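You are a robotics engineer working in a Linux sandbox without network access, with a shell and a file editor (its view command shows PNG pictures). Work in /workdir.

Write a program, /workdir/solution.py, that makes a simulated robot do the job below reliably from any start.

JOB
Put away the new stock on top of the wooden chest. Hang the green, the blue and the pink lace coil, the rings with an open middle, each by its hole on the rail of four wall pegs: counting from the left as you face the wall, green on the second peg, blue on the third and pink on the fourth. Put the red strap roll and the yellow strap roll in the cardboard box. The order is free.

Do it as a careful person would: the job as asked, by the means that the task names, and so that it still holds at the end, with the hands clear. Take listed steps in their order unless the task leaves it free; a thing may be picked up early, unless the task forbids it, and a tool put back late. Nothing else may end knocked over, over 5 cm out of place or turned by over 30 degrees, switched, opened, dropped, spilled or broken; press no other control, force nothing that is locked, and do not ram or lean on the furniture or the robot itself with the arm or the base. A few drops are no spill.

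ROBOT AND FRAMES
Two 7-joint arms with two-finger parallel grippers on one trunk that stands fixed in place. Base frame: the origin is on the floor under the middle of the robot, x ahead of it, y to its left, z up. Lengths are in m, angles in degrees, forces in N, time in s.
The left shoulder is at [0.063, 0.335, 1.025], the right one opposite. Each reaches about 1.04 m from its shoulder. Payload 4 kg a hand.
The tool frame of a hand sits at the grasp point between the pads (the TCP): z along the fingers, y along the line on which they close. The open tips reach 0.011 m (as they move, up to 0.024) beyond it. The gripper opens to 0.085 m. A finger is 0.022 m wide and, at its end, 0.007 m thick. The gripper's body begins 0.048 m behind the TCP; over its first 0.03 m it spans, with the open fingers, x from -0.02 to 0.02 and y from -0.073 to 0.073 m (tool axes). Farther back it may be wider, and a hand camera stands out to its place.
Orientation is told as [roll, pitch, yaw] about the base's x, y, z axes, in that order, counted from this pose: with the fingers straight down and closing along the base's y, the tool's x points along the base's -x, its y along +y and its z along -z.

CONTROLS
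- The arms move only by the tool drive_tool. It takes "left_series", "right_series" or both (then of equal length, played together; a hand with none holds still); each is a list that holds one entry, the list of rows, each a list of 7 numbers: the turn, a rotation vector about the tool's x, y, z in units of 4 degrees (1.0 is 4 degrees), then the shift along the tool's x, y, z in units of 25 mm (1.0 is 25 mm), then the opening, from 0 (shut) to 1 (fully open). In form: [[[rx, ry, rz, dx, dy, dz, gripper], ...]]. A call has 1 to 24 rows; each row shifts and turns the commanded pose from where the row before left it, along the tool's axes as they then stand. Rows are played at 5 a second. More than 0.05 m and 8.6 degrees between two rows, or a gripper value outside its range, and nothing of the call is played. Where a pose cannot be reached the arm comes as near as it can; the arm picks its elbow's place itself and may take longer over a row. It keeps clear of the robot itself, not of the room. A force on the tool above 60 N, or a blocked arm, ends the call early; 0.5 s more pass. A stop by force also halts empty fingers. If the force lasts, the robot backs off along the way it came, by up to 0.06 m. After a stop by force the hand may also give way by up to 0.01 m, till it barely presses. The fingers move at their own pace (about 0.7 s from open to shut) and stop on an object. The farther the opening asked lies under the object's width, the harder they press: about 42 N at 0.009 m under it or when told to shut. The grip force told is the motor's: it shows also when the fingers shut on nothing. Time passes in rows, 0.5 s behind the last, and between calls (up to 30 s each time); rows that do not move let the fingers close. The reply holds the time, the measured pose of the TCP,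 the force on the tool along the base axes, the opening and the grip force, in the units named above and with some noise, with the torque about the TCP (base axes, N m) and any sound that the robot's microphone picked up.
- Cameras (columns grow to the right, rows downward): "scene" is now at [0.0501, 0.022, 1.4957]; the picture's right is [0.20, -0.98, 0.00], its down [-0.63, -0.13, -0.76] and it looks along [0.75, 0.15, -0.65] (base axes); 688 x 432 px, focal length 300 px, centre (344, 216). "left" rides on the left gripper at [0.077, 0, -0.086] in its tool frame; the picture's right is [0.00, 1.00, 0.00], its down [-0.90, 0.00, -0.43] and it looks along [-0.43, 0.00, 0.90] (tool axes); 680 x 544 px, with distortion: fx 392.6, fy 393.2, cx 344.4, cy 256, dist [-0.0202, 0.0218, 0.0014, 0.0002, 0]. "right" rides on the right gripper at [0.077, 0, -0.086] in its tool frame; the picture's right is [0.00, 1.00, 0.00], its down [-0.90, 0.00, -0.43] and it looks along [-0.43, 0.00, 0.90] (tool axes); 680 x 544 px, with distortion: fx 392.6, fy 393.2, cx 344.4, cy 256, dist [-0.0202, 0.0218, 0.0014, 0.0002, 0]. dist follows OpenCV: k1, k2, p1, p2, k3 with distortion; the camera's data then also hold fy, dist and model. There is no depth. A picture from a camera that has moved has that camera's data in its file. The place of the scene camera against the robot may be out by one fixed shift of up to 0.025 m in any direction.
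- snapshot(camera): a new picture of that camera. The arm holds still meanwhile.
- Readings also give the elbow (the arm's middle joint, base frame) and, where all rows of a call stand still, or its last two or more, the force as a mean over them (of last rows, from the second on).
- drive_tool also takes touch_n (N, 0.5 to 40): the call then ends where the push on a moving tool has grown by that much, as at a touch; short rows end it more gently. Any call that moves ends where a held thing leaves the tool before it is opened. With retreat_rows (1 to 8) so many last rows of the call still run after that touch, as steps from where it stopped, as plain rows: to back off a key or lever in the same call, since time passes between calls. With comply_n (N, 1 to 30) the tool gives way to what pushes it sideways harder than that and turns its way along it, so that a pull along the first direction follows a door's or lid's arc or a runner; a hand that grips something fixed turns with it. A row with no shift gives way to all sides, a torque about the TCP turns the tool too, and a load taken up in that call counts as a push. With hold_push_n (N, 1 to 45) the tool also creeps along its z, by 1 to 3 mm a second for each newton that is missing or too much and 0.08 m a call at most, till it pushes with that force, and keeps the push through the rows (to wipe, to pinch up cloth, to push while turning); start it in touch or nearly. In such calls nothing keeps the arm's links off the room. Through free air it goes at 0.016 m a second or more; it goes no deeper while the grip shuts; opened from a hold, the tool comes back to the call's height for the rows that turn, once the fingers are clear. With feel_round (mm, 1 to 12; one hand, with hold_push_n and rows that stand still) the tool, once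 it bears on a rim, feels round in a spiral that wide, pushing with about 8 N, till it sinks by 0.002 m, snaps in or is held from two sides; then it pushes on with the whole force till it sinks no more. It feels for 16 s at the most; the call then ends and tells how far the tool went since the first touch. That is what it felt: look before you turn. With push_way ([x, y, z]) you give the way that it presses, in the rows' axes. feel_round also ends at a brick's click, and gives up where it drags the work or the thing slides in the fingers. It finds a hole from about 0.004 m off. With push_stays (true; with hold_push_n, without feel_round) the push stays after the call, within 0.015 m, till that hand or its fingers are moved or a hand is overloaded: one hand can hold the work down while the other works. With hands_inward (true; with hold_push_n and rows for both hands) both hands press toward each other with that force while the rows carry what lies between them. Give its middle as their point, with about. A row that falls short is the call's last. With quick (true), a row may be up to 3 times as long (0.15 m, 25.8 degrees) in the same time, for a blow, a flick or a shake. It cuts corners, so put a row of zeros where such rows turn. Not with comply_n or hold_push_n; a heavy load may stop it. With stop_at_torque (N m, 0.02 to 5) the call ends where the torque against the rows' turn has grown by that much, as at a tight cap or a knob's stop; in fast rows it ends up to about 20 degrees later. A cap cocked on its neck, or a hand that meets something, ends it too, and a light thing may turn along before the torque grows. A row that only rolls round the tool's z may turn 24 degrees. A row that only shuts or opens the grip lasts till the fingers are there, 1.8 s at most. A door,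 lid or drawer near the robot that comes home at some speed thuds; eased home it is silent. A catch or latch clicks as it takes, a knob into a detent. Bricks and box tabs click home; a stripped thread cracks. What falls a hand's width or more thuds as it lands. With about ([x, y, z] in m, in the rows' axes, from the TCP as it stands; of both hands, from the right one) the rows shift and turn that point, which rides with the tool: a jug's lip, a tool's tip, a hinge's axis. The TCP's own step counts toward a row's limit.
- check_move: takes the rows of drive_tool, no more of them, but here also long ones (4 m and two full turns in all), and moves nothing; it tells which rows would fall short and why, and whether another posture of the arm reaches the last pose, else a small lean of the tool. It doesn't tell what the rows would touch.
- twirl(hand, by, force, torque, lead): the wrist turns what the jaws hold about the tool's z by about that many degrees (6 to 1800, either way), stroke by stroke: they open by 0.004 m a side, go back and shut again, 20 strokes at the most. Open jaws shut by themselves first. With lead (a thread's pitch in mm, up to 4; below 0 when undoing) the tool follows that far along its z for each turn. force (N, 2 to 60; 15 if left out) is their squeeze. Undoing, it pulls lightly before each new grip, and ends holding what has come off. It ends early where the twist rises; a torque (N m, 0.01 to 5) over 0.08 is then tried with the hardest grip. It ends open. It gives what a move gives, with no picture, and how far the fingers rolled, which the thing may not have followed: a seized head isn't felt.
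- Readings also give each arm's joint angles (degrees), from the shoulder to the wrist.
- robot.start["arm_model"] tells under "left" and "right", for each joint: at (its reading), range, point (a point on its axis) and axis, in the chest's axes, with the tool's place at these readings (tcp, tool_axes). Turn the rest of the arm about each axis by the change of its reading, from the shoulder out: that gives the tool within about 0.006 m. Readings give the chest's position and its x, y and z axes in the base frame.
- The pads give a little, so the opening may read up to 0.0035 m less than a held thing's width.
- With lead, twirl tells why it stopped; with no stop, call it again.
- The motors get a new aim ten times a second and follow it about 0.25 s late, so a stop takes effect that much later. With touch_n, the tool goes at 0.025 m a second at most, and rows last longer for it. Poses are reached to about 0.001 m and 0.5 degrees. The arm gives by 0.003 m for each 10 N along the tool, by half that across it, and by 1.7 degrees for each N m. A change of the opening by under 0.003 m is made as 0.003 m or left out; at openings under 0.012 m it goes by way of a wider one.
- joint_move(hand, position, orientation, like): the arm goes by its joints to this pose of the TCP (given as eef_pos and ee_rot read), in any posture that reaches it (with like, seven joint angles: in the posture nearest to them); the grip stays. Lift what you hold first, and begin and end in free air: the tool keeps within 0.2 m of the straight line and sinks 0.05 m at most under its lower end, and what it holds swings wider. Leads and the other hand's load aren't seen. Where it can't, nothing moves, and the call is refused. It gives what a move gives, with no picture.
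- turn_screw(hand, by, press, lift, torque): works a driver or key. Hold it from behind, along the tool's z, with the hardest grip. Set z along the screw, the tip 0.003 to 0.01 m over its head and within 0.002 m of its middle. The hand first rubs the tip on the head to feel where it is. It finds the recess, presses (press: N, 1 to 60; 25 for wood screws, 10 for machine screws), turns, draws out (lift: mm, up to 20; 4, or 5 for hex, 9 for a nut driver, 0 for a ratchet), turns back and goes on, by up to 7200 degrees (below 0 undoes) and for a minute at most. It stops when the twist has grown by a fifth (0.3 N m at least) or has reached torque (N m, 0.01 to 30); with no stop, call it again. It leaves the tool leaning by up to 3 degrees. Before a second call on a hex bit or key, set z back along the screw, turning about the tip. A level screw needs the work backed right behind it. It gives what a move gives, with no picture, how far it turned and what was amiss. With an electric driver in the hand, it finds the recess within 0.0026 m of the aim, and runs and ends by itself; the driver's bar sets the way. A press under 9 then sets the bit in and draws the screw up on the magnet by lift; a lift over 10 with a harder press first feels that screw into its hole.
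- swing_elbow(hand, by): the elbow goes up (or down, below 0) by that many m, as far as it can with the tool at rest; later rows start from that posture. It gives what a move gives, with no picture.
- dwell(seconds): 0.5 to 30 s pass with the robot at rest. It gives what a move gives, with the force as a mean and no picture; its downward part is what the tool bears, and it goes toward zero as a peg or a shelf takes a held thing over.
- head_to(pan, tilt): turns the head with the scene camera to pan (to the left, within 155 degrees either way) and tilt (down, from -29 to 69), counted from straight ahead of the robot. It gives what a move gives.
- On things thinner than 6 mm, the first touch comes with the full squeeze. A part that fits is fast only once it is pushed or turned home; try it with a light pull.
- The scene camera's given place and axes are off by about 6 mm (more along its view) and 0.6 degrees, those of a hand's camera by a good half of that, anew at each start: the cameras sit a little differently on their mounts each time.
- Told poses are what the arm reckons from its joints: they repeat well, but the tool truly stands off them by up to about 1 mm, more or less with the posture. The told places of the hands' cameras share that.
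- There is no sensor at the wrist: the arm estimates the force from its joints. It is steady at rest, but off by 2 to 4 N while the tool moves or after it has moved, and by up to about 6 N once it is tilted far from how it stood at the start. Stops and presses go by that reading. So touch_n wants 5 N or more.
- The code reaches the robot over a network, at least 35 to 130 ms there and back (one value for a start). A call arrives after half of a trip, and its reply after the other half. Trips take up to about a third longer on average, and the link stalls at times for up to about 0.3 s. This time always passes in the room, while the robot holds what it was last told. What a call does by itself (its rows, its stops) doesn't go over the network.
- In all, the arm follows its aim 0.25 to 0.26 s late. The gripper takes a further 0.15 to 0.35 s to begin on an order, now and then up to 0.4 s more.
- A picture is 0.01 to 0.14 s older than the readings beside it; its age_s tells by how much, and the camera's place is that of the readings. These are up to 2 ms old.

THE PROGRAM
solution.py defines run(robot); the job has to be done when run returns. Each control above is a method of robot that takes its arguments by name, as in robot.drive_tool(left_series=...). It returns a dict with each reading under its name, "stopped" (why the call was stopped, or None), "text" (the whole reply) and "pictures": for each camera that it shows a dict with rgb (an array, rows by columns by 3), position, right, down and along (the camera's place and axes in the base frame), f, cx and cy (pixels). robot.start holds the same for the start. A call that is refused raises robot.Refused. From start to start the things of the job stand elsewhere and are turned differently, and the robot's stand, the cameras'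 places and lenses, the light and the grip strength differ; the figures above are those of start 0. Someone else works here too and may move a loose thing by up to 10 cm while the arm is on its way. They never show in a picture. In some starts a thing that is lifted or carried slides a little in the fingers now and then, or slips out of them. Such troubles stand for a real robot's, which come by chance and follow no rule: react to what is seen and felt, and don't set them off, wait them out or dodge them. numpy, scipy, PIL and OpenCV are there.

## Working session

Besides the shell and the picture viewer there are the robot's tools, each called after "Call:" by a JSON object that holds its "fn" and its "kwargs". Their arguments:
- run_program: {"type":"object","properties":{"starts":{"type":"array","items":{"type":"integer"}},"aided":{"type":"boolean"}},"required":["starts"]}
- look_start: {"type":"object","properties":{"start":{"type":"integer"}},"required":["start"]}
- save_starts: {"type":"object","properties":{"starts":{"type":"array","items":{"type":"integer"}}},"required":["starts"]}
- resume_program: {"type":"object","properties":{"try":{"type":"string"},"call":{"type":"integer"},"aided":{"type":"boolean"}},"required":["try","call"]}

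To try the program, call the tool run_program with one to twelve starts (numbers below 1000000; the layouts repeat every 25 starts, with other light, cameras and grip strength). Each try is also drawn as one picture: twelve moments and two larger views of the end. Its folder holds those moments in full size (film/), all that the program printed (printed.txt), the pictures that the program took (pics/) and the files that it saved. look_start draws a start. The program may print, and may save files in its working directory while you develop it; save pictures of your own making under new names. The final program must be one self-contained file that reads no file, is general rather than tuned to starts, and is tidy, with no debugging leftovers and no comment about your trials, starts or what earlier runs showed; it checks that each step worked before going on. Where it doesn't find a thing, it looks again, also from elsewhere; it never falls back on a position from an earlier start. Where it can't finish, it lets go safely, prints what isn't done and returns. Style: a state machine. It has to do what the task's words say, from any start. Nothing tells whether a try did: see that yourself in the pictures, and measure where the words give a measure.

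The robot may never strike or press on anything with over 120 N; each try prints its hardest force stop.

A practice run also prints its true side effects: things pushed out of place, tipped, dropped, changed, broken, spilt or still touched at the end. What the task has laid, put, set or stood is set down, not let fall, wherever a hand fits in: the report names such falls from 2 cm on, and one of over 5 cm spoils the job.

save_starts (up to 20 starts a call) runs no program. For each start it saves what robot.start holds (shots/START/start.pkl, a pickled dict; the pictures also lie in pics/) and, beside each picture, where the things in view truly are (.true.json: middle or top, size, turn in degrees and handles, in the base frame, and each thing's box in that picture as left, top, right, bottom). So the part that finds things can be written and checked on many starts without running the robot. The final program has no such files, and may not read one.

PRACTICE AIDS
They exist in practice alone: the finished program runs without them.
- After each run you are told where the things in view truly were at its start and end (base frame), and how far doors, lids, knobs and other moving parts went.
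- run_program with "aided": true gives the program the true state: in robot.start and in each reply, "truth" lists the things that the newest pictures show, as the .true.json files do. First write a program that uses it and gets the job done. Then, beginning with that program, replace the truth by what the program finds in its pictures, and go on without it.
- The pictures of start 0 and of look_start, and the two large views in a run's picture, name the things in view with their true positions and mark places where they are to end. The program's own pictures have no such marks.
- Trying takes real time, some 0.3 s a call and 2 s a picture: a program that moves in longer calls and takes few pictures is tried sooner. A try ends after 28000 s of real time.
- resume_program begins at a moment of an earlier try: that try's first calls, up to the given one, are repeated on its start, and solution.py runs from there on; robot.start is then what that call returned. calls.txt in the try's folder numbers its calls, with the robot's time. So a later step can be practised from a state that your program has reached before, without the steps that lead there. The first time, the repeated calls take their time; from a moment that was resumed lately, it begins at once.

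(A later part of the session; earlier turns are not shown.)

```bash
cd /workdir && cat dev/p1_vision.py
```

```text
# ------------------------------------------------------------------ pictures


def disc(size):
    return cv2.getStructuringElement(cv2.MORPH_ELLIPSE, (size, size))


def opened(mask, size):
    """The mask without its parts that are narrower than size pixels."""
    return cv2.morphologyEx(mask.astype(np.uint8), cv2.MORPH_OPEN, disc(size)) > 0


def grown(mask, size):
    return cv2.dilate(mask.astype(np.uint8), disc(size)) > 0


def components(mask, min_area):
    """The connected parts of a mask, largest first."""
    count, index, stats, _ = cv2.connectedComponentsWithStats(mask.astype(np.uint8))
    order = sorted(range(1, count), key=lambda i: -stats[i, cv2.CC_STAT_AREA])
    return [index == i for i in order if stats[i, cv2.CC_STAT_AREA] >= min_area]


def pixels_of(mask):
    return np.argwhere(mask)[:, ::-1].astype(float)


def log_colour(rgb):
    """Per pixel: the tint, which shade and exposure leave alone, and the log brightness."""
    log = cv2.GaussianBlur(np.log(rgb.astype(np.float32) + 4), (0, 0), 0.9)
    return log[..., :2] - log[..., 1:], log.mean(axis=2)


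def wood_tint(rgb):
    """The wood's tint in this camera, from a picture that shows the chest and the grey room."""
    tints = log_colour(rgb)[0].reshape(-1, 2)
    edges = np.linspace(-0.8, 0.8, 161)
    counts = cv2.GaussianBlur(np.histogram2d(*tints.T, bins=(edges, edges))[0], (0, 0), 2.5)
    to_grey = np.round(-100 * np.array(TINTS["grey"])).astype(int)
    paired = counts * np.roll(counts, to_grey, axis=(0, 1))
    wood = edges[list(np.unravel_index(paired.argmax(), paired.shape))]
    for _ in range(5):
        wood = np.median(tints[np.linalg.norm(tints - wood, axis=1) < 0.07], axis=0)
    return wood


@dataclass
class Blob:
    """A patch of one colour in a picture, with the planes that touch its free outline."""

    origin: np.ndarray
    ray: np.ndarray
    pixel: float  # the angle that one pixel spans (radians)
    normals: np.ndarray
    whole: float  # the share of its outline that nothing hides


class Camera:
    """The pinhole model of one picture; shift corrects the told place, along the camera's axes."""

    def __init__(self, picture, shift=(0.0, 0.0, 0.0)):
        told = np.column_stack([picture[key] for key in ("right", "down", "along")])
        self.axes = Rotation.from_matrix(told).as_matrix()
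        self.origin = picture["position"] + self.axes @ shift
        self.focal = np.array([picture["f"], picture.get("fy", picture["f"])])
        self.centre = np.array([picture["cx"], picture["cy"]])
        self.dist = np.array(picture.get("dist", np.zeros(5)), float)

    def flat(self, pixels):
        """Pixels as points on the plane one unit ahead of the lens."""
        bent = ((pixels - self.centre) / self.focal).reshape(-1, 1, 2)
        return cv2.undistortPoints(bent, np.eye(3), self.dist).reshape(-1, 2)

    def rays(self, pixels):
        flat = self.flat(pixels)
        return unit(np.column_stack([flat, np.ones(len(flat))]) @ self.axes.T)

    def pixels(self, local):
        """Pixels of points that are given in the camera's own frame."""
        x, y = local[..., 0] / local[..., 2], local[..., 1] / local[..., 2]
        k1, k2, p1, p2, k3 = self.dist
        r2 = x * x + y * y
        radial = 1 + r2 * (k1 + r2 * (k2 + r2 * k3))
        u = x * radial + 2 * p1 * x * y + p2 * (r2 + 2 * x * x)
        v = y * radial + 2 * p2 * x * y + p1 * (r2 + 2 * y * y)
        return np.stack([u, v], axis=-1) * self.focal + self.centre


def finger_shift(picture):
    """The error in a hand camera's told place, found from the edges of its open finger pads."""
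    half, inner, tip = FINGER_HALF_WIDTH, MAX_GAP / 2, tip_reach(MAX_GAP)
    ends = np.array(  # each edge runs with its brighter side on the right
        [
            [[0.010, inner + 0.006, tip - 0.0026], [0.010, inner + 0.001, tip - 0.0026]],
            [[0.004, inner, tip], [-0.004, inner, tip]],
            [[-half, inner, tip - 0.008], [-half, inner, tip - 0.034]],
            [[half, inner + 0.0013, tip - 0.034], [half, inner + 0.0013, tip - 0.008]],
            [[half, inner + 0.006, tip - 0.037], [half, inner + 0.002, tip - 0.037]],
        ]
    )
    ends = np.concatenate([ends, ends[:, ::-1] * [1, -1, 1]])
    local = (np.linspace(ends[:, 0], ends[:, 1], 8, axis=1) - CAMERA_IN_TOOL) @ CAMERA_AXES
    camera, brightness = Camera(picture), log_colour(picture["rgb"])[1]
    brighter = unit(np.diff(camera.pixels(local[:, [0, -1]]), axis=1))[..., ::-1] * [-1, 1]
    shift = np.zeros(3)
    for span, count, width in ((0.014, 21, 3.0), (0.002, 11, 1.5), (0.0004, 7, 1.5)):
        shifts = shift + grid(*[np.linspace(-span, span, count)] * 3)
        spots = camera.pixels(local - shifts[:, None, None])
        bright, dark = (
            map_coordinates(brightness, (spots + sign * width * brighter).T[::-1], order=1).T
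            for sign in (1, -1)
        )
        shift = shifts[np.tanh(bright - dark).sum(axis=(1, 2)).argmax()]
    return shift


class View(Camera):
    """A picture whose pixels are sorted by colour; balls cover the arms that may hide things."""

    def __init__(self, picture, shift, wood, balls):
        super().__init__(picture, shift)
        tint = log_colour(picture["rgb"])[0]
        self.distance = {
            name: np.linalg.norm(tint - (wood + centre), axis=2) for name, centre in TINTS.items()
        }
        self.nearest = np.min(list(self.distance.values()), axis=0)
        self.cores = {name: opened(self.has(name, 0.25), 3) for name in SHAPES if name != "box"}
        self.balls = balls

    def has(self, name, within):
        return (self.distance[name] <= self.nearest) & (self.distance[name] < within)

    def behind_arms(self, rays):
        centres, radii = self.balls
        squares = np.sum((centres - self.origin) ** 2, axis=1)
        along = rays @ (centres - self.origin).T
        hit = (along > 0) & (squares - along**2 < (radii + 0.002) ** 2) & (squares > radii**2)
        return hit.any(axis=1)

    def blobs(self, name):
        """The patches of a thing's colour, largest first."""
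        if name == "box":
            masks = components(opened(self.has(name, 0.12), 5), 150)
        else:
            plain = np.min([self.distance[other] for other in ("wood", "grey", "box")], axis=0)
            patches = components(grown(self.cores[name], 7), 90)
            masks = [patch & (self.distance[name] < plain) for patch in patches]
        covered = np.any([core for other, core in self.cores.items() if other != name], axis=0)
        covered[[0, -1], :] = covered[:, [0, -1]] = True
        return [self.blob(mask, grown(covered, 7)) for mask in masks[:6]]

    def blob(self, mask, covered):
        hull = cv2.convexHull(pixels_of(mask).astype(np.int32)).reshape(-1, 2)
        angles = np.linspace(0, 2 * np.pi, 48, endpoint=False)
        ways = np.column_stack([np.cos(angles), np.sin(angles)])
        extent = self.flat(hull) @ ways.T
        touch = hull[extent.argmax(axis=0)]
        rays = self.rays(touch)
        free = ~covered[touch[:, 1], touch[:, 0]] & ~self.behind_arms(rays)
        normals = unit(np.column_stack([ways, -extent.max(axis=0)]) @ self.axes.T)
        ray = unit(rays.mean(axis=0))
        return Blob(self.origin, ray, 1 / self.focal[0], normals[free], free.mean())

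    def chest_back(self, top):
        """The middle of the rear edge of the chest's top, which lies at the wall."""
        chest = components(opened(self.has("wood", 0.12), 3), 2000)
        if not chest:
            raise Setback("the chest is not in view")
        columns = np.flatnonzero(chest[0].any(axis=0))
        edge = np.column_stack([columns, chest[0][:, columns].argmax(axis=0)])
        points = on_plane(self.origin, self.rays(edge), UP * top)
        return np.median(points[points[:, 0] > np.percentile(points[:, 0], 60) - 0.03], axis=0)

    def rail(self, back):
        """The mask of the rail with its pegs, and its middle on the wall above back."""
        wooden = opened(self.distance["wood"] < self.distance["grey"], 3)
        points = on_plane(self.origin, self.rays(pixels_of(wooden)), back, np.eye(3)[0])
        _, left, height = (points - back).T
        wooden[wooden] = (height > 0.09) & (np.abs(left) < CHEST_WIDTH / 2 + 0.1)
        parts = components(wooden, 500)
        if not parts:
            raise Setback("the rail is not in view")
        points = on_plane(self.origin, self.rays(pixels_of(parts[0])), back, np.eye(3)[0])
        return parts[0], np.percentile(points, (2, 98), axis=0).mean(axis=0)

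    def peg_rays(self, back):
        """Rays to the tips of the pegs, in a view from above where they stand out of the rail."""
        rail = self.rail(back)[0]
        board = grown(opened(rail, 23), 5)
        outside = cv2.distanceTransform((~board).astype(np.uint8), cv2.DIST_L2, 5)
        inside = cv2.distanceTransform(rail.astype(np.uint8), cv2.DIST_L2, 5)
        rays = []
        for peg in components(rail & ~board, 60):
            spots, lengths, radius = pixels_of(peg), outside[peg], inside[peg].max()
            if lengths.max() > 2 * radius and not (peg[:, [0, -1]].any() or peg[[0, -1]].any()):
                rays.append(self.rays(spots[lengths > lengths.max() - 1.6 * radius].mean(axis=0))[0])
        return [ray for ray in rays if not self.behind_arms(ray[None])[0]]


# -------------------------------------------------------------------- things


@dataclass
class Thing:
    """A thing of known shape at a pose; its z axis is that of the ring or roll."""

    name: str
    centre: np.ndarray
    axes: np.ndarray
    misfit: float = 0.0  # the mean gap between its outline and that in the picture
    doubt: float = 0.0  # how far its told place may be out

    @property
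    def half(self):
        return np.array(SHAPES[self.name][:3])

    @property
    def lean(self):
        return np.degrees(np.arccos(min(1.0, abs(self.axes[2, 2]))))

    def local(self, points):
        return (points - self.centre) @ self.axes

    def in_tool(self, position, axes):
        return Thing(self.name, (self.centre - position) @ axes, axes.T @ self.axes)

    def in_base(self, position, axes):
        return Thing(self.name, position + axes @ self.centre, axes @ self.axes)

    def balls(self):
        """Balls (x, y, z, radius) along its rim."""
        rim = turn("z", np.arange(0, 360, 24))[:, :, 0] * (self.half - self.half[2])
        return np.column_stack([self.centre + rim @ self.axes.T, [self.half[2]] * len(rim)])

    def extent(self, directions):
        """How far it reaches from its centre along unit directions."""
        local = np.abs(directions @ self.axes)
        if self.name == "box":
            return local @ self.half
        rounding = SHAPES[self.name][3]
        scaled = local * (self.half - rounding)
        return np.hypot(scaled[..., 0], scaled[..., 1]) + scaled[..., 2] + rounding

    def fitted(self, blob, shifts, turns, frame=np.eye(3)):
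        """The nearby pose whose outline best matches a blob's.

        shifts and turns tell by how much it may move along and about the axes of frame.
        """
        pixel = blob.pixel * np.linalg.norm(self.centre - blob.origin)
        scale = np.array([*shifts, *np.radians(turns), 0.5])  # the last is the blur, in pixels

        def moved(x):
            shift, rotation = (x * scale)[:6].reshape(2, 3) @ frame.T
            axes = Rotation.from_rotvec(rotation).as_matrix() @ self.axes
            return Thing(self.name, self.centre + shift, axes)

        def gaps(x):
            trial = moved(x)
            reach = blob.normals @ (trial.centre - blob.origin) + trial.extent(blob.normals)
            return reach - pixel * (1 + x[6] * scale[6])

        x = np.zeros(7)
        if len(blob.normals) < 10:
            return replace(self, misfit=np.inf)
        for noise in (0.03, 0.02, 0.01, 0.005, 0.003, 0.002, 0.0015, 0.0015, 0.0015):
            gap = gaps(x)
            slopes = np.column_stack([(gaps(x + 1e-3 * step) - gap) / 1e-3 for step in np.eye(7)])
            weighted = slopes.T / (noise**2 + gap**2)
            x = x - np.linalg.solve(weighted @ slopes + np.eye(7), weighted @ gap + x)
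        strain = 0.0002 * np.maximum(np.abs(x) - 2, 0).sum()
        return replace(moved(x), misfit=np.minimum(np.abs(gaps(x)), 0.006).mean() + strain)


def best_fit(things):
    return min(things, key=lambda thing: thing.misfit)


def lying(name, blob, floor):
    """The pose of a thing that lies flat at the height floor and shows as this blob."""
    length, width, height = SHAPES[name][:3]
    centre = on_plane(blob.origin, blob.ray, UP * (floor + height))
    yaws = (0,) if length == width else range(0, 180, 30)
    guesses = [Thing(name, centre, turn("z", yaw)) for yaw in yaws]
    return best_fit(guess.fitted(blob, (0.05, 0.05, 0.001), (0, 0, 40)) for guess in guesses)


def propped(name, blob, floor):
    """The pose of a thing that leans on something, lies on something or stands on edge."""
    centre = on_plane(blob.origin, blob.ray, UP * (floor + 0.03))
    guesses = [
        Thing(name, centre, turn("z", way) @ turn("y", lean))
        for way, lean in [(0, 0), *grid((0, 90, 180, 270), [40]), *grid((0, 45, 90, 135), [90])]
    ]
    return best_fit(guess.fitted(blob, (0.05, 0.05, 0.01), (30, 30, 40)) for guess in guesses)
```

```bash
cd /workdir && cat dev/p2_room.py
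```

```text
# ------------------------------------------------------------------ the room


@dataclass
class Solid:
    """An obstacle: a block, or a cylinder about its z axis."""

    centre: np.ndarray
    axes: np.ndarray
    half: np.ndarray
    round: bool = False

    def distance(self, points):
        local = np.abs((points - self.centre) @ self.axes)
        if self.round:
            local[..., 0], local[..., 1] = np.hypot(local[..., 0], local[..., 1]), 0
        beyond = local - self.half
        return np.linalg.norm(np.maximum(beyond, 0), axis=-1) + np.minimum(beyond.max(axis=-1), 0)


def solids_of(thing):
    if thing.name != "box":
        return [Solid(thing.centre, thing.axes, thing.half, round=True)]
    walls = []
    for way, sign in itertools.product(np.eye(3)[:2], (1, -1)):
        middle = sign * way * (thing.half - CARDBOARD / 2)
        half = np.where(way, CARDBOARD / 2, thing.half)
        walls.append(Solid(thing.centre + thing.axes @ middle, thing.axes, half))
    return walls


class Room:
    """What is known of the chest, the wall, the pegs and the loose things."""

    def __init__(self, back):
        self.origin = back  # where the chest's top meets the wall, under the rail's middle
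        self.axes = np.eye(3)  # into the wall, to the left, up
        self.pegs = []  # their tips, from left to right
        self.things = {}

    @property
    def top(self):
        return self.origin[2]

    @property
    def heading(self):
        return bearing(self.axes[:, 0])

    @property
    def peg_axes(self):
        """Axes whose z runs along a peg toward the wall and whose x points upward."""
        return hand_axes(self.heading, 90 - PEG_RISE)

    def local(self, points):
        return (points - self.origin) @ self.axes

    def point(self, local):
        return self.origin + np.asarray(local) @ self.axes.T

    def set_pegs(self, tips):
        self.pegs = tips
        self.axes = turn("z", bearing(tips[0] - tips[-1]) - 90)
        self.origin = np.append((np.mean(tips, axis=0) + PEG_REACH * self.axes[:, 0])[:2], self.top)

    def over_chest(self, points, margin=0.0):
        ahead, left, _ = np.moveaxis(self.local(points), -1, 0)
        return (np.abs(ahead + CHEST_DEPTH / 2) < CHEST_DEPTH / 2 - margin) & (
            np.abs(left) < CHEST_WIDTH / 2 - margin
        )

    def over_box(self, point):
        box = self.things.get("box")
        return bool(box and (np.abs(box.local(point)) < box.half)[:2].all())

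    def floor_under(self, point):
        return self.top + CARDBOARD * self.over_box(point)

    def is_hung(self, name):
        return name in self.things and self.things[name].centre[2] > self.top + 0.15

    def is_done(self, name):
        if name in PEG_OF or name not in self.things:
            return self.is_hung(name)
        centre = self.things[name].centre
        return self.over_box(centre) and centre[2] < self.top + 2 * SHAPES["box"][2] - 0.005

    def solids(self, but=None):
        solids = [s for name, thing in self.things.items() if name != but for s in solids_of(thing)]
        for tip in self.pegs:
            half = np.array([PEG_RADIUS, PEG_RADIUS, PEG_REACH / 2])
            solids.append(Solid(tip + self.peg_axes[:, 2] * half[2], self.peg_axes, half, round=True))
        if len(self.pegs):
            middle = np.append(self.origin[:2], self.pegs[0][2] - 0.005)
            solids.append(Solid(middle, self.axes, np.array([0.022, CHEST_WIDTH / 2, 0.04])))
        return solids

    def clearance(self, balls, solids):
        """The least room around the balls of each pose; the top counts as a little lower."""
        centres, radii = balls
        ahead, left, height = np.moveaxis(self.local(centres), -1, 0)
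        bounds = [-ahead, CHEST_WIDTH / 2 + ELBOW_ROOM - np.abs(left), height + 0.012]
        least = np.min(bounds + [solid.distance(centres) for solid in solids], axis=0)
        return (least - radii).min(axis=-1)

    def pose_of(self, name, blob):
        """Where a thing would be that shows as this blob: hung, flat or propped up."""
        if name in PEG_OF and len(self.pegs):
            middle = self.pegs[PEG_OF[name]] + self.peg_axes @ [-HOLE_RADIUS, 0, 0.05]
            if np.linalg.norm(np.cross(middle - blob.origin, blob.ray)) < 0.045:
                hung = Thing(name, middle, self.peg_axes)
                return hung.fitted(blob, (0.01, 0.01, 0.02), (15, 15, 40), self.peg_axes)
        spot = on_plane(blob.origin, blob.ray, self.origin + 0.02 * UP)
        if blob.ray[2] > 0 or not self.over_chest(spot, -0.04):
            return None
        if name == "box":
            return lying(name, blob, self.top)
        flat = lying(name, blob, self.floor_under(spot))
        if flat.misfit < 0.0018 or blob.whole < 0.6:
            return flat
        other = propped(name, blob, self.floor_under(spot))
        return other if other.misfit < 0.55 * flat.misfit else flat

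    def observe(self, view, names=SHAPES):
        """Bring the things' poses up to date from a view; returns those that it shows."""
        seen = {}
        for name in names:
            options = [(self.pose_of(name, b), b) for b in view.blobs(name) if b.whole > 0.35]
            options = [option for option in options if option[0] and option[0].misfit < MISFIT]
            if not options:
                continue
            thing, blob = min(options, key=lambda option: option[0].misfit / option[1].whole)
            thing.doubt = 4 * blob.pixel * np.linalg.norm(thing.centre - view.origin) / blob.whole
            seen[name] = thing
            old = self.things.get(name)
            if not old or thing.doubt < 1.5 * old.doubt or not agree(old, thing, 1.5 * thing.doubt):
                self.things[name] = thing
        return seen


def agree(a, b, within):
    """Whether two poses of a thing are the same, as far as its outline tells."""
    ways = turn("z", np.arange(0, 360, 15))[:, :, 0]
    return np.abs(ways @ (a.centre - b.centre) + a.extent(ways) - b.extent(ways)).max() < within


# ------------------------------------------------------------------ the arms


class Link:
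    """The robot's controls, and its newest readings."""

    def __init__(self, robot):
        self.robot = robot
        self.reading = dict(robot.start)

    def call(self, control, **arguments):
        """Use a control; returns whether it ended at the touch that was asked for."""
        try:
            reply = getattr(self.robot, control)(**arguments)
        except self.robot.Refused as refusal:
            raise Setback(f"{control} was refused: {refusal}") from refusal
        self.reading.update(reply)
        stopped = reply.get("stopped")
        if stopped and "as was asked" not in stopped:
            raise Setback(stopped)
        return bool(stopped)

    def picture(self, camera):
        self.call("snapshot", camera=camera)
        return self.reading["pictures"][camera]


class Arm:
    """One arm, with what its hand holds, as a thing in the tool frame."""

    def __init__(self, link, side):
        self.link, self.side, self.sign = link, side, SIDES[side]
        self.opening = MAX_GAP
        self.held = None

    def read(self, name):
        return np.array(self.link.reading[f"{self.side}_{name}"], float)

    @property
    def gap(self):
        return float(self.read("finger_gap"))

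    @property
    def pose(self):
        rotation = Rotation.from_euler("xyz", self.read("ee_rot"), degrees=True)
        return self.read("eef_pos"), rotation.as_matrix() @ np.diag([-1.0, 1.0, -1.0])

    @property
    def park_pose(self):
        return np.array([0.33, 0.33 * self.sign, 1.10]), hand_axes(0, 10)

    def balls(self):
        return arm_balls(*self.pose, self.read("elbow"), self.gap)

    def solid(self):
        """The hand and wrist as an obstacle to the other arm."""
        position, axes = self.pose
        return Solid(position - 0.17 * axes[:, 2], axes, np.array([0.1, 0.1, 0.2]), round=True)

    def is_at(self, position, axes, within=0.004, degrees=4):
        here, now = self.pose
        return np.linalg.norm(here - position) < within and angle_between(now, axes) < degrees

    def play(self, rows, **options):
        rows = [[*map(float, row), self.opening / MAX_GAP] for row in rows]
        return self.link.call("drive_tool", **{f"{self.side}_series": [rows]}, **options)

    def grip(self, opening):
        self.opening = float(opening)
        self.play(np.zeros((3, 6)))

    def slide(self, position, axes=None, step=0.02, touch=None):
        """Go straight to a pose; returns whether a touch of that force ended the move."""
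        here, now = self.pose
        axes = now if axes is None else axes
        rotation = Rotation.from_matrix(now.T @ axes).as_rotvec(degrees=True)
        count = int(max(np.linalg.norm(position - here) / step, np.linalg.norm(rotation) / 6)) + 1
        done = Rotation.from_rotvec(np.outer(np.arange(count) / count, rotation), degrees=True)
        shifts = done.inv().apply((position - here) @ now)
        rows = np.column_stack([np.tile(rotation / 4, (count, 1)), shifts / 0.025]) / count
        for first in range(0, count, 24):
            if self.play(rows[first : first + 24], **({"touch_n": touch} if touch else {})):
                return True
        self.check_arrival(position, axes)
        return False

    def swing(self, joints):
        """Go to a posture by the joints, in pieces short enough to keep to the expected path."""
        start = self.read("joint angles")
        pieces = int(np.abs(joints - start)[:6].max() / 50) + 1
        for posture in np.linspace(start, joints, pieces + 1)[1:]:
            position, axes, _ = pose_for(self.side, posture)
            rotation = Rotation.from_matrix(axes @ np.diag([-1.0, 1.0, -1.0]))
            self.link.call(
                "joint_move",
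                hand=self.side,
                position=position.tolist(),
                orientation=rotation.as_euler("xyz", degrees=True).tolist(),
                like=posture.tolist(),
            )
        self.check_arrival(position, axes)

    def check_arrival(self, position, axes):
        if not self.is_at(position, axes, within=0.008):
            raise Setback(f"the {self.side} arm fell short")


# ------------------------------------------------------------------ planning


@dataclass
class Plan:
    """A tool pose at which to take or leave a thing."""

    cost: float
    position: np.ndarray
    axes: np.ndarray
    arm: Arm = None
    opening: float = MAX_GAP  # of the fingers on the way in and out
    width: float = 0.0  # of what they close on
    direct: bool = True  # whether the thing can go to its goal in this grasp

    @property
    def hover(self):
        return self.position + HOVER * UP, self.axes


def cheapest(costs, positions, axes):
    best = np.argmin(costs)
    return Plan(costs[best], positions[best], axes[best])


class Planner:
    """Chooses grasps, places and routes that the arms can reach and that are clear of the room."""

    def __init__(self, room, arms):
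        self.room, self.arms = room, arms

    def obstacles(self, arm, but):
        return self.room.solids(but) + [other.solid() for other in self.arms if other is not arm]

    def costs(self, arm, positions, axes, ways, gap, but, held=None):
        """How awkward it is to take each pose at each of the offsets; infinite if it can't be."""
        costs = np.zeros(len(positions))
        solids = self.obstacles(arm, but)
        least = np.full(len(positions), ROOMY)
        for offset in ways:
            live = np.flatnonzero(least > TIGHT)
            joints = joints_for(arm.side, positions[live] + offset, axes[live])
            reached = ~np.isnan(joints[:, 0])
            least[live[~reached]] = 0
            live, joints = live[reached], joints[reached]
            balls = arm_balls(*pose_for(arm.side, joints), gap, held)
            least[live] = np.minimum(least[live], self.room.clearance(balls, solids))
            strain = np.maximum(28 - joints[:, 3], 0) / 7 + (joints[:, 4] / 70) ** 2
            costs[live] = np.maximum(costs[live], strain + (joints[:, 6] / 150) ** 2)
        return np.where(least > TIGHT, costs + 4 * ((ROOMY - least) / ROOMY) ** 2 * 2, np.inf)

    def grasp(self, thing):
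        """The best way to take a thing from above, or None."""
        rim = 2 * thing.half[1] - 2 * HOLE_RADIUS
        plans = [self.grasp_across(arm, thing) for arm in self.arms]
        if thing.name in PEG_OF and min(plan.cost for plan in plans) > RELAY_COST + 4:
            for arm, side in itertools.product(self.arms, (1, -1)):
                offset = side * (HOLE_RADIUS + rim / 4)
                plan = cheapest(*self.holds(arm, thing, offset, rim / 2, rim / 2 + 0.018)[:3])
                cost = plan.cost + RELAY_COST + 4
                plans.append(Plan(cost, plan.position, plan.axes, arm, rim / 2 + 0.018, rim / 2, False))
        best = min(plans, key=lambda plan: plan.cost)
        return best if np.isfinite(best.cost) else None

    def holds(self, arm, thing, offset, width, opening):
        """Costs, poses and tilts of grasps along a level line through a thing's centre."""
        headings, tilts = grid(range(-180, 180, 5), TILTS).T
        axes = hand_axes(headings, tilts)
        pinch = thing.centre + offset * axes[..., 1]
        lowest = self.room.floor_under(thing.centre) + 0.01 + 0.005 * np.sin(np.radians(tilts))
        pinch[:, 2] = np.maximum(thing.centre[2] - 0.001, lowest)
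        positions = pinch - (tip_reach(width) - 0.007) * axes[..., 2]
        excess = 2 * (thing.extent(axes[..., 1]) - thing.half[1])
        fits = (np.abs(axes[..., 1] @ thing.axes[:, 2]) < 0.25) & (width + excess < 0.079)
        costs = np.full(len(axes), np.inf)
        costs[fits] = self.costs(arm, positions[fits], axes[fits], DESCENT, opening, thing.name)
        turning = np.linalg.norm(axes - arm.pose[1], axis=(1, 2)) / 3
        distance = np.linalg.norm(thing.centre - arm.pose[0])
        return costs + excess / 0.002 + tilts / 25 + turning + 3 * distance, positions, axes, tilts

    def grasp_across(self, arm, thing):
        """The best grasp of a thing's outline, counting what it then takes to put it away."""
        width = 2 * thing.half[1]
        costs, positions, axes, tilts = self.holds(arm, thing, 0.0, width, MAX_GAP)
        best = Plan(np.inf, None, None)
        for tilt in TILTS:
            plan = cheapest(np.where(tilts == tilt, costs, np.inf), positions, axes)
            if plan.cost < best.cost:
                held = thing.in_tool(plan.position, plan.axes)
                onward = self.goal(arm, held).cost if thing.lean < 20 else np.inf
                cost, direct = plan.cost + min(onward, RELAY_COST), onward < RELAY_COST
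                if cost < best.cost:
                    best = Plan(cost, plan.position, plan.axes, arm, MAX_GAP, width, direct)
        return best

    def goal(self, arm, held):
        return self.hanging(arm, held) if held.name in PEG_OF else self.boxing(arm, held)

    def hanging(self, arm, held):
        """The pose in which the held coil is threaded on its peg."""
        peg_axes = self.room.peg_axes
        middle = self.room.pegs[PEG_OF[held.name]] + THREADED * peg_axes[:, 2]
        turns, nods = grid((0, -8, 8), (0, -8, 8)).T
        axes = hand_axes(self.room.heading + turns, 90 - PEG_RISE + level_tilt(held) + nods)
        positions = middle - axes @ held.centre
        ways = np.outer((0, 0.5, 1), -STAND_OFF * peg_axes[:, 2])
        costs = self.costs(arm, positions, axes, ways, MAX_GAP, held.name)
        return cheapest(costs + (np.abs(turns) + np.abs(nods)) / 6, positions, axes)

    def settings(self, arm, held, floors, headings, opening):
        """Costs and poses, by spot and heading, for setting the held thing down on these points."""
        axes = hand_axes(headings, np.clip(level_tilt(held), TILTS[0], TILTS[-1]))
        rest = held.extent(axes[0, 2]) * UP
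        positions = (floors[:, None] + rest - axes @ held.centre).reshape(-1, 3)
        axes = np.tile(axes, (len(floors), 1, 1))
        costs = self.costs(arm, positions, axes, DESCENT, opening, held.name, held)
        costs += np.linalg.norm(axes - arm.pose[1], axis=(1, 2)) / 6
        return costs.reshape(len(floors), -1), positions, axes

    def boxing(self, arm, held):
        """The pose that sets the held roll down in the box and leaves room for the other one."""
        box = self.room.things.get("box")
        if not box:
            return Plan(np.inf, None, None)
        spots = grid(np.linspace(-0.06, 0.06, 13), (-0.025, -0.012, 0, 0.012, 0.025), [0])
        floors = box.centre + spots @ box.axes.T + (CARDBOARD - box.half[2]) * UP
        headings = bearing(box.axes[:, 0]) + np.arange(0, 360, 15)
        costs, positions, axes = self.settings(arm, held, floors, headings, MAX_GAP)
        boxed = [self.room.things[n] for n in ROLLS if n != held.name and self.room.is_done(n)]
        if not boxed:
            apart = np.linalg.norm(spots[:, None] - spots, axis=2) > 2 * held.half[0] + ROOMY
            second = np.where(apart, costs.min(axis=1), np.inf).min(axis=1)
            costs = (costs + np.minimum(second, 8)[:, None]) / 2
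        plan = cheapest(costs.ravel(), positions, axes)
        if boxed and boxed[0].lean < 20 and not np.isfinite(plan.cost):
            on_top = boxed[0].centre + (boxed[0].half[2] + ROOMY) * UP
            costs, positions, axes = self.settings(arm, held, on_top[None], headings, MAX_GAP)
            plan = cheapest(costs.ravel() + 2 + level_tilt(held) / 5, positions - ROOMY * UP, axes)
        return plan

    def free_spots(self):
        """Points on the top, and how far each is from the best place for either hand to work."""
        local = grid(np.arange(-0.38, -0.19, 0.03), np.arange(-0.3, 0.31, 0.03), [0])
        spots = self.room.point(local)
        costs = 12 * np.hypot(local[:, 0] + 0.33, spots[:, 1] / 2)
        for solid in self.room.solids():
            costs += np.maximum(0.1 - solid.distance(spots + 0.01 * UP), 0) * 80
        costs += [np.inf if self.room.over_box(spot) else 0 for spot in spots]
        order = np.argsort(costs)[:40]
        return spots[order], costs[order]

    def relay(self, arm, held, opening):
        """The pose that sets the held thing down on a free spot."""
        spots, spot_costs = self.free_spots()
        headings = np.arange(-180, 180, 15)
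        costs, positions, axes = self.settings(arm, held, spots, headings, opening)
        askew = np.abs((axes @ held.axes[:, 0]) @ self.room.axes[:, 1]) * (held.name in PEG_OF)
        return cheapest((costs + spot_costs[:, None]).ravel() + askew, positions, axes)

    def route(self, arm, position, axes):
        """Postures that lead to a pose, by way of points farther back or up where needed."""
        start, goal = arm.read("joint angles"), joints_for(arm.side, position, axes)
        if np.isnan(goal).any():
            raise Setback(f"the {arm.side} arm can't reach there")
        solids = self.obstacles(arm, arm.held and arm.held.name)

        def clearance(path):
            poses = pose_for(arm.side, path)
            return self.room.clearance(arm_balls(*poses, arm.gap, arm.held), solids).min()

        def detours(position, axes):
            postures = joints_for(arm.side, position + DETOURS, np.array([axes] * len(DETOURS)))
            return [[]] + [[posture] for posture in postures if not np.isnan(posture).any()]

        ends = clearance(np.array([start, goal]))
        routes = [a + b + [goal] for a in detours(*arm.pose) for b in detours(position, axes)]
        best, best_room = None, -np.inf
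        for route in sorted(routes, key=len):
            legs = itertools.pairwise([start, *route])
            room = clearance(np.concatenate([np.linspace(a, b, 20) for a, b in legs]))
            if room > best_room + 0.002:
                best, best_room = route, room
            if best_room > min(0.025, ends - 0.004):
                break
        if best_room < min(0, ends - 0.004):
            raise Setback(f"there is no clear way for the {arm.side} arm")
        return best


def level_tilt(held):
    """The tilt of the hand at which the thing that it holds lies level."""
    axis = held.axes[:, 2] * np.sign(held.axes[2, 2])
    return np.degrees(np.arctan2(-axis[0], axis[2]))
```

```bash
cd /workdir && cat dev/p3_job.py; cat dev/dbg.py
```

```text
# ------------------------------------------------------------------- the job


class State(Enum):
    FIND_CHEST = auto()
    FIND_PEGS = auto()
    FEEL_TOP = auto()
    SURVEY = auto()
    SEARCH = auto()
    AIM = auto()
    GRASP = auto()
    HANG = auto()
    BOX = auto()
    RELAY = auto()
    RECOVER = auto()
    FINISH = auto()


class Job:
    """The state machine: each state is the method of its name, and returns the next state."""

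    def __init__(self, robot):
        self.link = Link(robot)
        self.arms = [Arm(self.link, side) for side in SIDES]
        self.room = self.planner = None
        self.shift = {}  # by camera: the error in its told place
        self.wood = {}  # by camera: the wood's tint
        self.stage = State.FIND_CHEST  # where to go on after a setback
        self.tries = Counter()  # by thing and by stage
        self.arm = self.arms[0]  # the one at work
        self.target = self.plan = None
        self.searched = False

    def run(self):
        state = self.stage
        while state:
            try:
                state = getattr(self, state.name.lower())()
            except Setback as setback:
                print(f"{state.name}: {setback}")
                self.tries["setbacks"] += 1
                state = State.RECOVER if self.tries["setbacks"] < MAX_SETBACKS else State.FINISH

    # ---- moving and looking

    def travel(self, arm, position, axes):
        if arm is not self.arm:
            self.park(self.arm)
            self.arm = arm
        if arm.is_at(position, axes, within=0.03, degrees=12):
            arm.slide(position, axes)
            return
        for joints in self.planner.route(arm, position, axes):
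            arm.swing(joints)

    def park(self, arm):
        if not arm.is_at(*arm.park_pose, within=0.02):
            self.travel(arm, *arm.park_pose)

    def view(self, camera):
        picture = self.link.picture(camera)
        if camera not in self.wood:
            self.wood[camera] = wood_tint(picture["rgb"])
            self.shift[camera] = finger_shift(picture) if camera in SIDES else np.zeros(3)
        balls = [np.concatenate(part) for part in zip(*(arm.balls() for arm in self.arms))]
        return View(picture, self.shift[camera], self.wood[camera], balls)

    def view_from(self, arm, lens, heading, tilt):
        axes = hand_axes(heading, tilt)
        self.travel(arm, lens - axes @ CAMERA_IN_TOOL, axes)
        return self.view(arm.side)

    def look_in_hand(self):
        """Measure how the held thing sits in the fingers now."""
        arm, pose = self.arm, self.arm.pose
        prior = arm.held.in_base(*pose)
        blobs = self.view(arm.side).blobs(prior.name)
        fits = [prior.fitted(b, (0.008, 0.001, 0.003), (3, 12, 20), pose[1]) for b in blobs]
        if not fits or best_fit(fits).misfit > MISFIT:
            raise Setback(f"the {prior.name} one is not in the hand as it should be")
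        return best_fit(fits).in_tool(*pose)

    # ---- measuring the room

    def find_chest(self):
        """Find the top's height from the things on it, with both hands' cameras, then the wall."""
        ahead, aside, tilt = OVERVIEWS[self.tries[State.FIND_CHEST] % len(OVERVIEWS)]
        self.tries[State.FIND_CHEST] += 1
        views = []
        for arm in self.arms:
            position = np.array([ahead, aside * arm.sign, 1.22])
            arm.swing(joints_for(arm.side, position, hand_axes(-15 * arm.sign, tilt)))
            views.append(self.view(arm.side))
        heights = []
        for name in STOCK:
            blobs = [b for view in views for b in view.blobs(name)[:1] if b.whole > 0.8]
            centre = crossing([b.origin for b in blobs], [b.ray for b in blobs], 0.006)
            heights += [] if centre is None else [centre[2] - SHAPES[name][2]]
        if len(heights) < 2 or np.ptp(heights) > 0.03:
            raise Setback("the things on the chest are not clearly seen")
        top = np.percentile(heights, 75)
        for arm in self.arms:
            arm.swing(joints_for(arm.side, *arm.park_pose))
        self.link.call("head_to", pan=0, tilt=35)
        head = self.view("scene")
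        room = Room(head.rail(head.chest_back(top))[1] * [1, 1, 0] + top * UP)
        for view in views:
            room.observe(view)
        known = [(t.centre, head.blobs(name)) for name, t in room.things.items() if name != "box"]
        pairs = [
            (centre, max((b.ray for b in blobs), key=lambda ray: ray @ (centre - head.origin)))
            for centre, blobs in known
            if blobs
        ]
        lens = crossing(*zip(*pairs), 0.008) if len(pairs) > 2 else None
        if lens is None or np.linalg.norm(lens - head.origin) > 0.07:
            raise Setback("the head's picture doesn't match the hands'")
        self.shift["scene"] += (lens - head.origin) @ head.axes
        head.origin = lens
        self.rail = head.rail(head.chest_back(top))[1]
        room.origin[:2] = self.rail[:2]
        self.room, self.planner = room, Planner(room, self.arms)
        self.stage = State.FIND_PEGS
        return self.stage

    def find_pegs(self):
        """Triangulate the pegs' tips from views down on the rail."""
        back, up = PEG_VIEWS[self.tries[State.FIND_PEGS] % len(PEG_VIEWS)]
        self.tries[State.FIND_PEGS] += 1
        sights = []
        for arm, aside in itertools.product(self.arms, (0.17, 0.05)):
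            lens = self.rail + [-back, aside * arm.sign, up]
            view = self.view_from(arm, lens, -12 * arm.sign, 68)
            sights += [(view.origin, ray) for ray in view.peg_rays(self.room.origin)]
        tip_plane = self.room.point([-PEG_REACH, 0, 0]), self.room.axes[:, 0]
        sights.sort(key=lambda sight: -on_plane(*sight, *tip_plane)[1])
        across = [on_plane(*sight, *tip_plane)[1] for sight in sights]
        groups = np.split(np.array(sights), np.flatnonzero(np.diff(across) < -0.04) + 1)
        tips = [crossing(group[:, 0], group[:, 1], 0.004) for group in groups if len(group) > 2]
        tips = np.array([tip for tip in tips if tip is not None])
        if len(tips) != PEG_COUNT or np.ptp(np.diff(tips, axis=0), axis=0).max() > 0.012:
            raise Setback("the pegs are not clearly seen")
        self.room.set_pegs(tips)
        self.stage = State.FEEL_TOP
        return self.stage

    def feel_top(self):
        """Touch a free spot of the top with shut fingers, for its exact height."""
        arm, room = self.arm, self.room
        self.tries[State.FEEL_TOP] += 1
        spots, costs = self.planner.free_spots()
        axes = np.array([hand_axes(room.heading, 0)] * len(spots))
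        positions = spots + tip_reach(0) * UP
        costs = costs + self.planner.costs(arm, positions, axes, DESCENT, MAX_GAP, None)
        plan = cheapest(costs, positions, axes)
        self.travel(arm, *plan.hover)
        arm.grip(0)
        touched = self.lower(plan.position, 0.012, 0.015)
        height = arm.pose[0][2] - tip_reach(0)
        arm.slide(*plan.hover)
        arm.grip(MAX_GAP)
        if not touched or abs(height - room.top) > 0.009:
            raise Setback("the top was not felt where it was seen")
        for thing in room.things.values():
            thing.centre[2] += height - room.top
        room.origin[2] = height
        self.stage = State.SURVEY
        return self.stage

    # ---- finding the next thing

    def survey(self):
        """With the arms out of the way, see what lies where, and choose what to do next."""
        room = self.room
        for arm in self.arms:
            self.park(arm)
        if not self.searched:
            boxed = [name for name in ROLLS if room.is_done(name)]
            seen = room.observe(self.view("scene"), ["box", *STOCK, "purple"])
            if len(boxed) == len(ROLLS) and seen.keys() & boxed:
                seen.update({name: room.things[name] for name in boxed})  # one may hide the other
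            lost = [name for name in ("box", *STOCK) if name not in seen]
            for name in lost:
                room.things.pop(name, None)
            if any(self.tries[name] < MAX_TRIES for name in lost):
                return State.SEARCH
        self.searched = False
        for name in sorted(STOCK, key=lambda name: self.tries[name] // 3):
            if name in room.things and not room.is_done(name) and self.tries[name] < MAX_TRIES:
                self.tries[name] += 1
                self.target = name
                return State.AIM
        return State.FINISH

    def search(self):
        """Look from the hands for what the head doesn't see."""
        room = self.room
        for (back, aside, height, tilt), arm in itertools.product(SEARCH_VIEWS, self.arms):
            if room.things.keys() >= {"box", *STOCK}:
                break
            lens = room.point([-back, aside * arm.sign, height])
            room.observe(self.view_from(arm, lens, room.heading - 12 * arm.sign, tilt))
        for name in {"box", *STOCK} - room.things.keys():
            self.tries[name] += MAX_TRIES // 2
        self.searched = True
        return State.SURVEY

    # ---- taking a thing

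    def aim(self):
        """Hover over the target until a picture bears out the grasp that was planned."""
        name, room = self.target, self.room
        for _ in range(8):
            planned = room.things[name]
            self.plan = plan = self.planner.grasp(planned)
            if not plan:
                raise Setback(f"there is no way to grasp the {name} one")
            self.travel(plan.arm, *plan.hover)
            if name not in room.observe(self.view(plan.arm.side)):
                raise Setback(f"the {name} one is not under the hand")
            if planned.doubt < 0.004 and agree(planned, room.things[name], 0.0025):
                return State.GRASP
        raise Setback(f"the {name} one doesn't lie still")

    def grasp(self):
        """Go down round the target, close on it and lift it."""
        arm, plan, thing = self.arm, self.plan, self.room.things[self.target]
        if plan.opening != arm.opening:
            arm.grip(plan.opening)
        if arm.slide(plan.position, plan.axes, step=0.005, touch=GUARD):
            raise Setback("the fingers met something on the way down")
        arm.held = thing.in_tool(*arm.pose)
        try:
            seen = self.look_in_hand()
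        finally:
            arm.held = None
        if np.linalg.norm(seen.in_base(*arm.pose).centre - thing.centre) > 0.007:
            raise Setback(f"the {thing.name} one is no longer between the fingers")
        arm.grip(0)
        if not -0.009 < arm.gap - plan.width < 0.008:
            raise Setback(f"the fingers closed to {arm.gap:.3f} m")
        arm.held = replace(seen, centre=seen.centre * [1, not plan.width > 0.05, 1])
        del self.room.things[thing.name]
        arm.slide(*plan.hover)
        if not plan.direct:
            return State.RELAY
        return State.HANG if thing.name in PEG_OF else State.BOX

    # ---- putting it away

    def hang(self):
        """Thread the held coil on its peg, lower it till the peg bears it, and let go."""
        arm, room = self.arm, self.room
        back = -STAND_OFF * room.peg_axes[:, 2]
        for _ in range(4):
            plan = self.planner.hanging(arm, arm.held)
            if not np.isfinite(plan.cost):
                return State.RELAY
            if arm.is_at(plan.position + back, plan.axes, within=0.003, degrees=10):
                break
            self.travel(arm, plan.position + back, plan.axes)
            arm.held = self.look_in_hand()
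        if arm.slide(arm.pose[0] - back, step=0.005, touch=GENTLE):
            raise Setback("the coil met the peg's tip")
        threaded = self.look_in_hand()
        if np.linalg.norm(threaded.centre - arm.held.centre) > 0.005:
            raise Setback("the coil shifted at the peg")
        if not arm.slide(arm.pose[0] - (HOLE_RADIUS + 0.007) * UP, step=0.001, touch=GENTLE):
            raise Setback("the peg does not bear the coil")
        self.release()
        arm.slide(arm.pose[0] + back)
        return State.SURVEY

    def box(self):
        """Carry the held roll over the box, wherever that stands by then, and set it down."""
        arm, room = self.arm, self.room
        others = [name for name in SHAPES if name != arm.held.name]
        room.observe(self.view("scene"), others)
        for _ in range(4):
            planned = room.things["box"]
            plan = self.planner.boxing(arm, arm.held)
            if not np.isfinite(plan.cost):
                return State.RELAY
            self.travel(arm, *plan.hover)
            arm.held = self.look_in_hand()
            room.observe(self.view("scene"), others)
            room.observe(self.view(arm.side), others)
            if agree(planned, room.things["box"], 0.004):
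                self.set_down(plan)
                return State.SURVEY
        raise Setback("the box doesn't stand still")

    def relay(self):
        """Set the held thing down on a free spot, to be taken anew."""
        arm = self.arm
        plan = self.planner.relay(arm, arm.held, self.plan.opening)
        if not np.isfinite(plan.cost):
            raise Setback("there is no free spot")
        self.travel(arm, *plan.hover)
        self.set_down(plan)
        return State.SURVEY

    def lower(self, position, above, below):
        """Go down till something is touched, slowly from just above a position to just below it."""
        arm = self.arm
        return arm.slide(position + above * UP, step=0.005, touch=GUARD) or arm.slide(
            position - below * UP, step=0.001, touch=GENTLE
        )

    def set_down(self, plan):
        if not self.lower(plan.position, 0.008, 0.01):
            raise Setback("nothing bears the thing")
        if self.arm.pose[0][2] > plan.position[2] + 0.014:
            raise Setback("something is in the way")
        self.release(self.plan.opening)
        self.arm.slide(*plan.hover)

    def release(self, opening=MAX_GAP):
        arm = self.arm
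        held, arm.held = arm.held, None
        arm.grip(opening)
        self.room.things[held.name] = replace(held.in_base(*arm.pose), doubt=0.004)

    # ---- when a step fails

    def back_off(self):
        """Move the hand clear: back from the pegs, or up from the top."""
        arm, room = self.arm, self.room
        position, axes = arm.pose
        ahead, _, height = room.local(position)
        if height < HOVER:
            arm.slide(position + (HOVER + 0.02 - height) * UP)
        elif axes[2, 2] > -0.5 and ahead > -PEG_REACH - 0.05:
            arm.slide(position - (ahead + PEG_REACH + 0.06) * room.peg_axes[:, 2])

    def recover(self):
        """Get to a safe state, with empty and open hands, and take up the work again."""
        arm = self.arm
        if arm.held and arm.gap < 0.008:
            arm.held = None
        if not arm.held:
            arm.grip(max(arm.opening, min(arm.gap + 0.012, MAX_GAP)))
        if self.room:
            self.back_off()
        if arm.held:
            return State.RELAY
        arm.grip(MAX_GAP)
        return self.stage if self.tries[self.stage] < MAX_TRIES else State.FINISH

    def finish(self):
        """Tell what is not done."""
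        for name in STOCK:
            if not (self.room and self.room.is_done(name)):
                print(f"Not done: the {name} {'lace coil' if name in PEG_OF else 'strap roll'}")


def run(robot):
    Job(robot).run()


# ===== development only =====
import pickle as _pk, time as _time, traceback as _tb
_LOG = open("log.txt", "w")
def _log(*a):
    print(*a, file=_LOG, flush=True)
np.set_printoptions(precision=4, suppress=True, linewidth=220)
def _fmt(t):
    return "%s %s yaw %.0f lean %.0f mf %.1f dbt %.1f" % (t.name, t.centre, bearing(t.axes[:, 0]) % 180, t.lean, t.misfit * 1e3, t.doubt * 1e3)
_N = [0]; _JOB = [None]; _TRUTH = [None]
_call = Link.call
def _lcall(self, control, **a):
    try:
        return _call(self, control, **a)
    finally:
        _N[0] += 1; r = self.reading
        h = a.get("hand") or ("left" if "left_series" in a else "right" if "right_series" in a else None)
        if h: _log("  #%d %.1f %s %s p %s rpy %s q %s F %s gap %s %s" % (_N[0], r["clock"], control[:5], h[0], r[h + "_eef_pos"], r[h + "_ee_rot"], [int(x) for x in r[h + "_joint angles"]], r[h + "_contact_force"], r[h + "_finger_gap"], r["stopped"] or ""))
        else: _log("  #%d %s %s" % (_N[0], control, a))
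        if control == "snapshot": _TRUTH[0] = r.get("truth")
Link.call = _lcall
def _near(t):
    c = [x for x in (_TRUTH[0] or []) if "centre" in x and "drawer" not in x["name"]]
    if not c: return ""
    x = min(c, key=lambda x: np.linalg.norm(t.centre - x["centre"]))
    return " | true %s yaw %.0f tilt %s err %s" % (x["centre"], x["yaw"] % 180, x.get("tilt"), np.round((t.centre - x["centre"]) * 1e3, 1))
_obs = Room.observe
def _lobs(self, view, *a):
    seen = _obs(self, view, *a)
    for t in seen.values(): _log("      seen", _fmt(t), "*" if self.things.get(t.name) is t else "", _near(t))
    return seen
Room.observe = _lobs
_lih = Job.look_in_hand
def _llih(self, *a):
    t = _lih(self, *a); w = t.in_base(*self.arm.pose)
    _log("      in hand", t.centre, "level tilt %.0f" % level_tilt(t), "yaw %.0f" % (bearing(t.axes[:, 0]) % 180), _near(w)); return t
Job.look_in_hand = _llih
for _n in ("grasp", "boxing", "hanging", "relay"):
    def _w(f, n):
        def g(self, *a):
            self.depth = getattr(self, "depth", 0) + 1; t0 = _time.time()
            try: p = f(self, *a)
            finally: self.depth -= 1
            if not self.depth:
                if p is None or p.position is None: _log("      plan", n, None)
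                else: _log("      plan %s cost %.1f %s %s heading %.0f tilt %.0f open %.3f direct %s (%.1fs)" % (n, p.cost, p.arm.side if p.arm else "", p.position, bearing(p.axes[:, 1]) + 90, np.degrees(np.arctan2(p.axes[2, 0], -p.axes[2, 2])), p.opening, p.direct, _time.time() - t0))
            return p
        return g
    setattr(Planner, _n, _w(getattr(Planner, _n), _n))
for _s in State:
    def _w(f, s):
        def g(self):
            _log("==", s.name, self.target, "call", _N[0])
            if s is State.SURVEY or s is State.AIM:
                _pk.dump(dict(origin=self.room.origin, axes=self.room.axes, pegs=self.room.pegs, things={k: vars(v) for k, v in self.room.things.items()}, shift=self.shift, wood=self.wood, reading={k: v for k, v in self.link.reading.items() if k != "pictures"}), open("job_%03d.pkl" % _N[0], "wb"))
            try: return f(self)
            except Setback as e:
                _log("!! SETBACK", s.name, e); raise
            except Exception:
                _log(_tb.format_exc()); raise
            finally:
                if s in (State.FIND_PEGS, State.FEEL_TOP) and self.room: _log("   room", self.room.origin, self.room.heading, np.array(self.room.pegs).ravel(), self.shift)
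        return g
    setattr(Job, _s.name.lower(), _w(getattr(Job, _s.name.lower()), _s))
```

```bash
cd /workdir && ls runs && cat dev/lg.py && cat dev/pics.py && python3 dev/lg.py runs/010_start4 | cut -c1-190 | head -330
```

```text
002_start1
003_start0
004_start1
005_start1
006_start1
007_start1
008_start0
008_start1
008_start10
008_start11
008_start2
008_start3
008_start4
008_start5
008_start6
008_start7
008_start8
008_start9
009_start4
010_start4
011_start4
import sys,re
# compact view of a run's log: lg.py run [from] [to] [-v]
run=sys.argv[1]; a=int(sys.argv[2]) if len(sys.argv)>2 else 0; b=int(sys.argv[3]) if len(sys.argv)>3 else 10**9; v='-v' in sys.argv
n=0; tgt=None
for l in open(f'/workdir/runs/{run}/log.txt'):
    m=re.match(r'  #(\d+)',l)
    if m: n=int(m[1])
    if l.startswith('=='): tgt=l.split()[2]
    if not a<=n<=b: continue
    if not v:
        if 'seen' in l[:12] and not(('seen '+str(tgt)) in l or (tgt in('red','yellow') and 'seen box' in l)): continue
        if m and 'snapshot' in l: l='  #%d snap %s\n'%(n,l.split("'")[-2])
        elif m and ' joint ' in l and 'stopped' not in l: continue
        l=re.sub(r' rpy \[.*?\] q \[.*?\]','',l)
    print(re.sub(r' +',' ',l.rstrip())[:200])
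import sys,re,glob; sys.path.insert(0,'/workdir/dev')
def pic_files(run):
    calls=[int(m[1]) for l in open(f'/workdir/runs/{run}/log.txt') if (m:=re.match(r'  #(\d+) snapshot',l))]
    fs=[f for f in sorted(glob.glob(f'/workdir/runs/{run}/pics/*.png'),key=lambda f:int(f.split('/')[-1].split('_')[0])) if not f.split('/')[-1].startswith('000')]
    return dict(zip(calls,fs))
if __name__=='__main__':
    from mont import mont
    import cv2
    P=pic_files(sys.argv[1]); ims=[]
    for c in sys.argv[4:]:
        im=cv2.imread(P[int(c)]); cv2.putText(im,'#'+c,(5,25),0,0.9,(0,255,255),2); ims.append(im)
    mont(ims,'/tmp/m.png',int(sys.argv[2]),float(sys.argv[3]))Traceback (most recent call last):
  File "/workdir/dev/lg.py", line 5, in <module>
    for l in open(f'/workdir/runs/{run}/log.txt'):
             ~~~~^^^^^^^^^^^^^^^^^^^^^^^^^^^^^^^^
FileNotFoundError: [Errno 2] No such file or directory: '/workdir/runs/runs/010_start4/log.txt'
```

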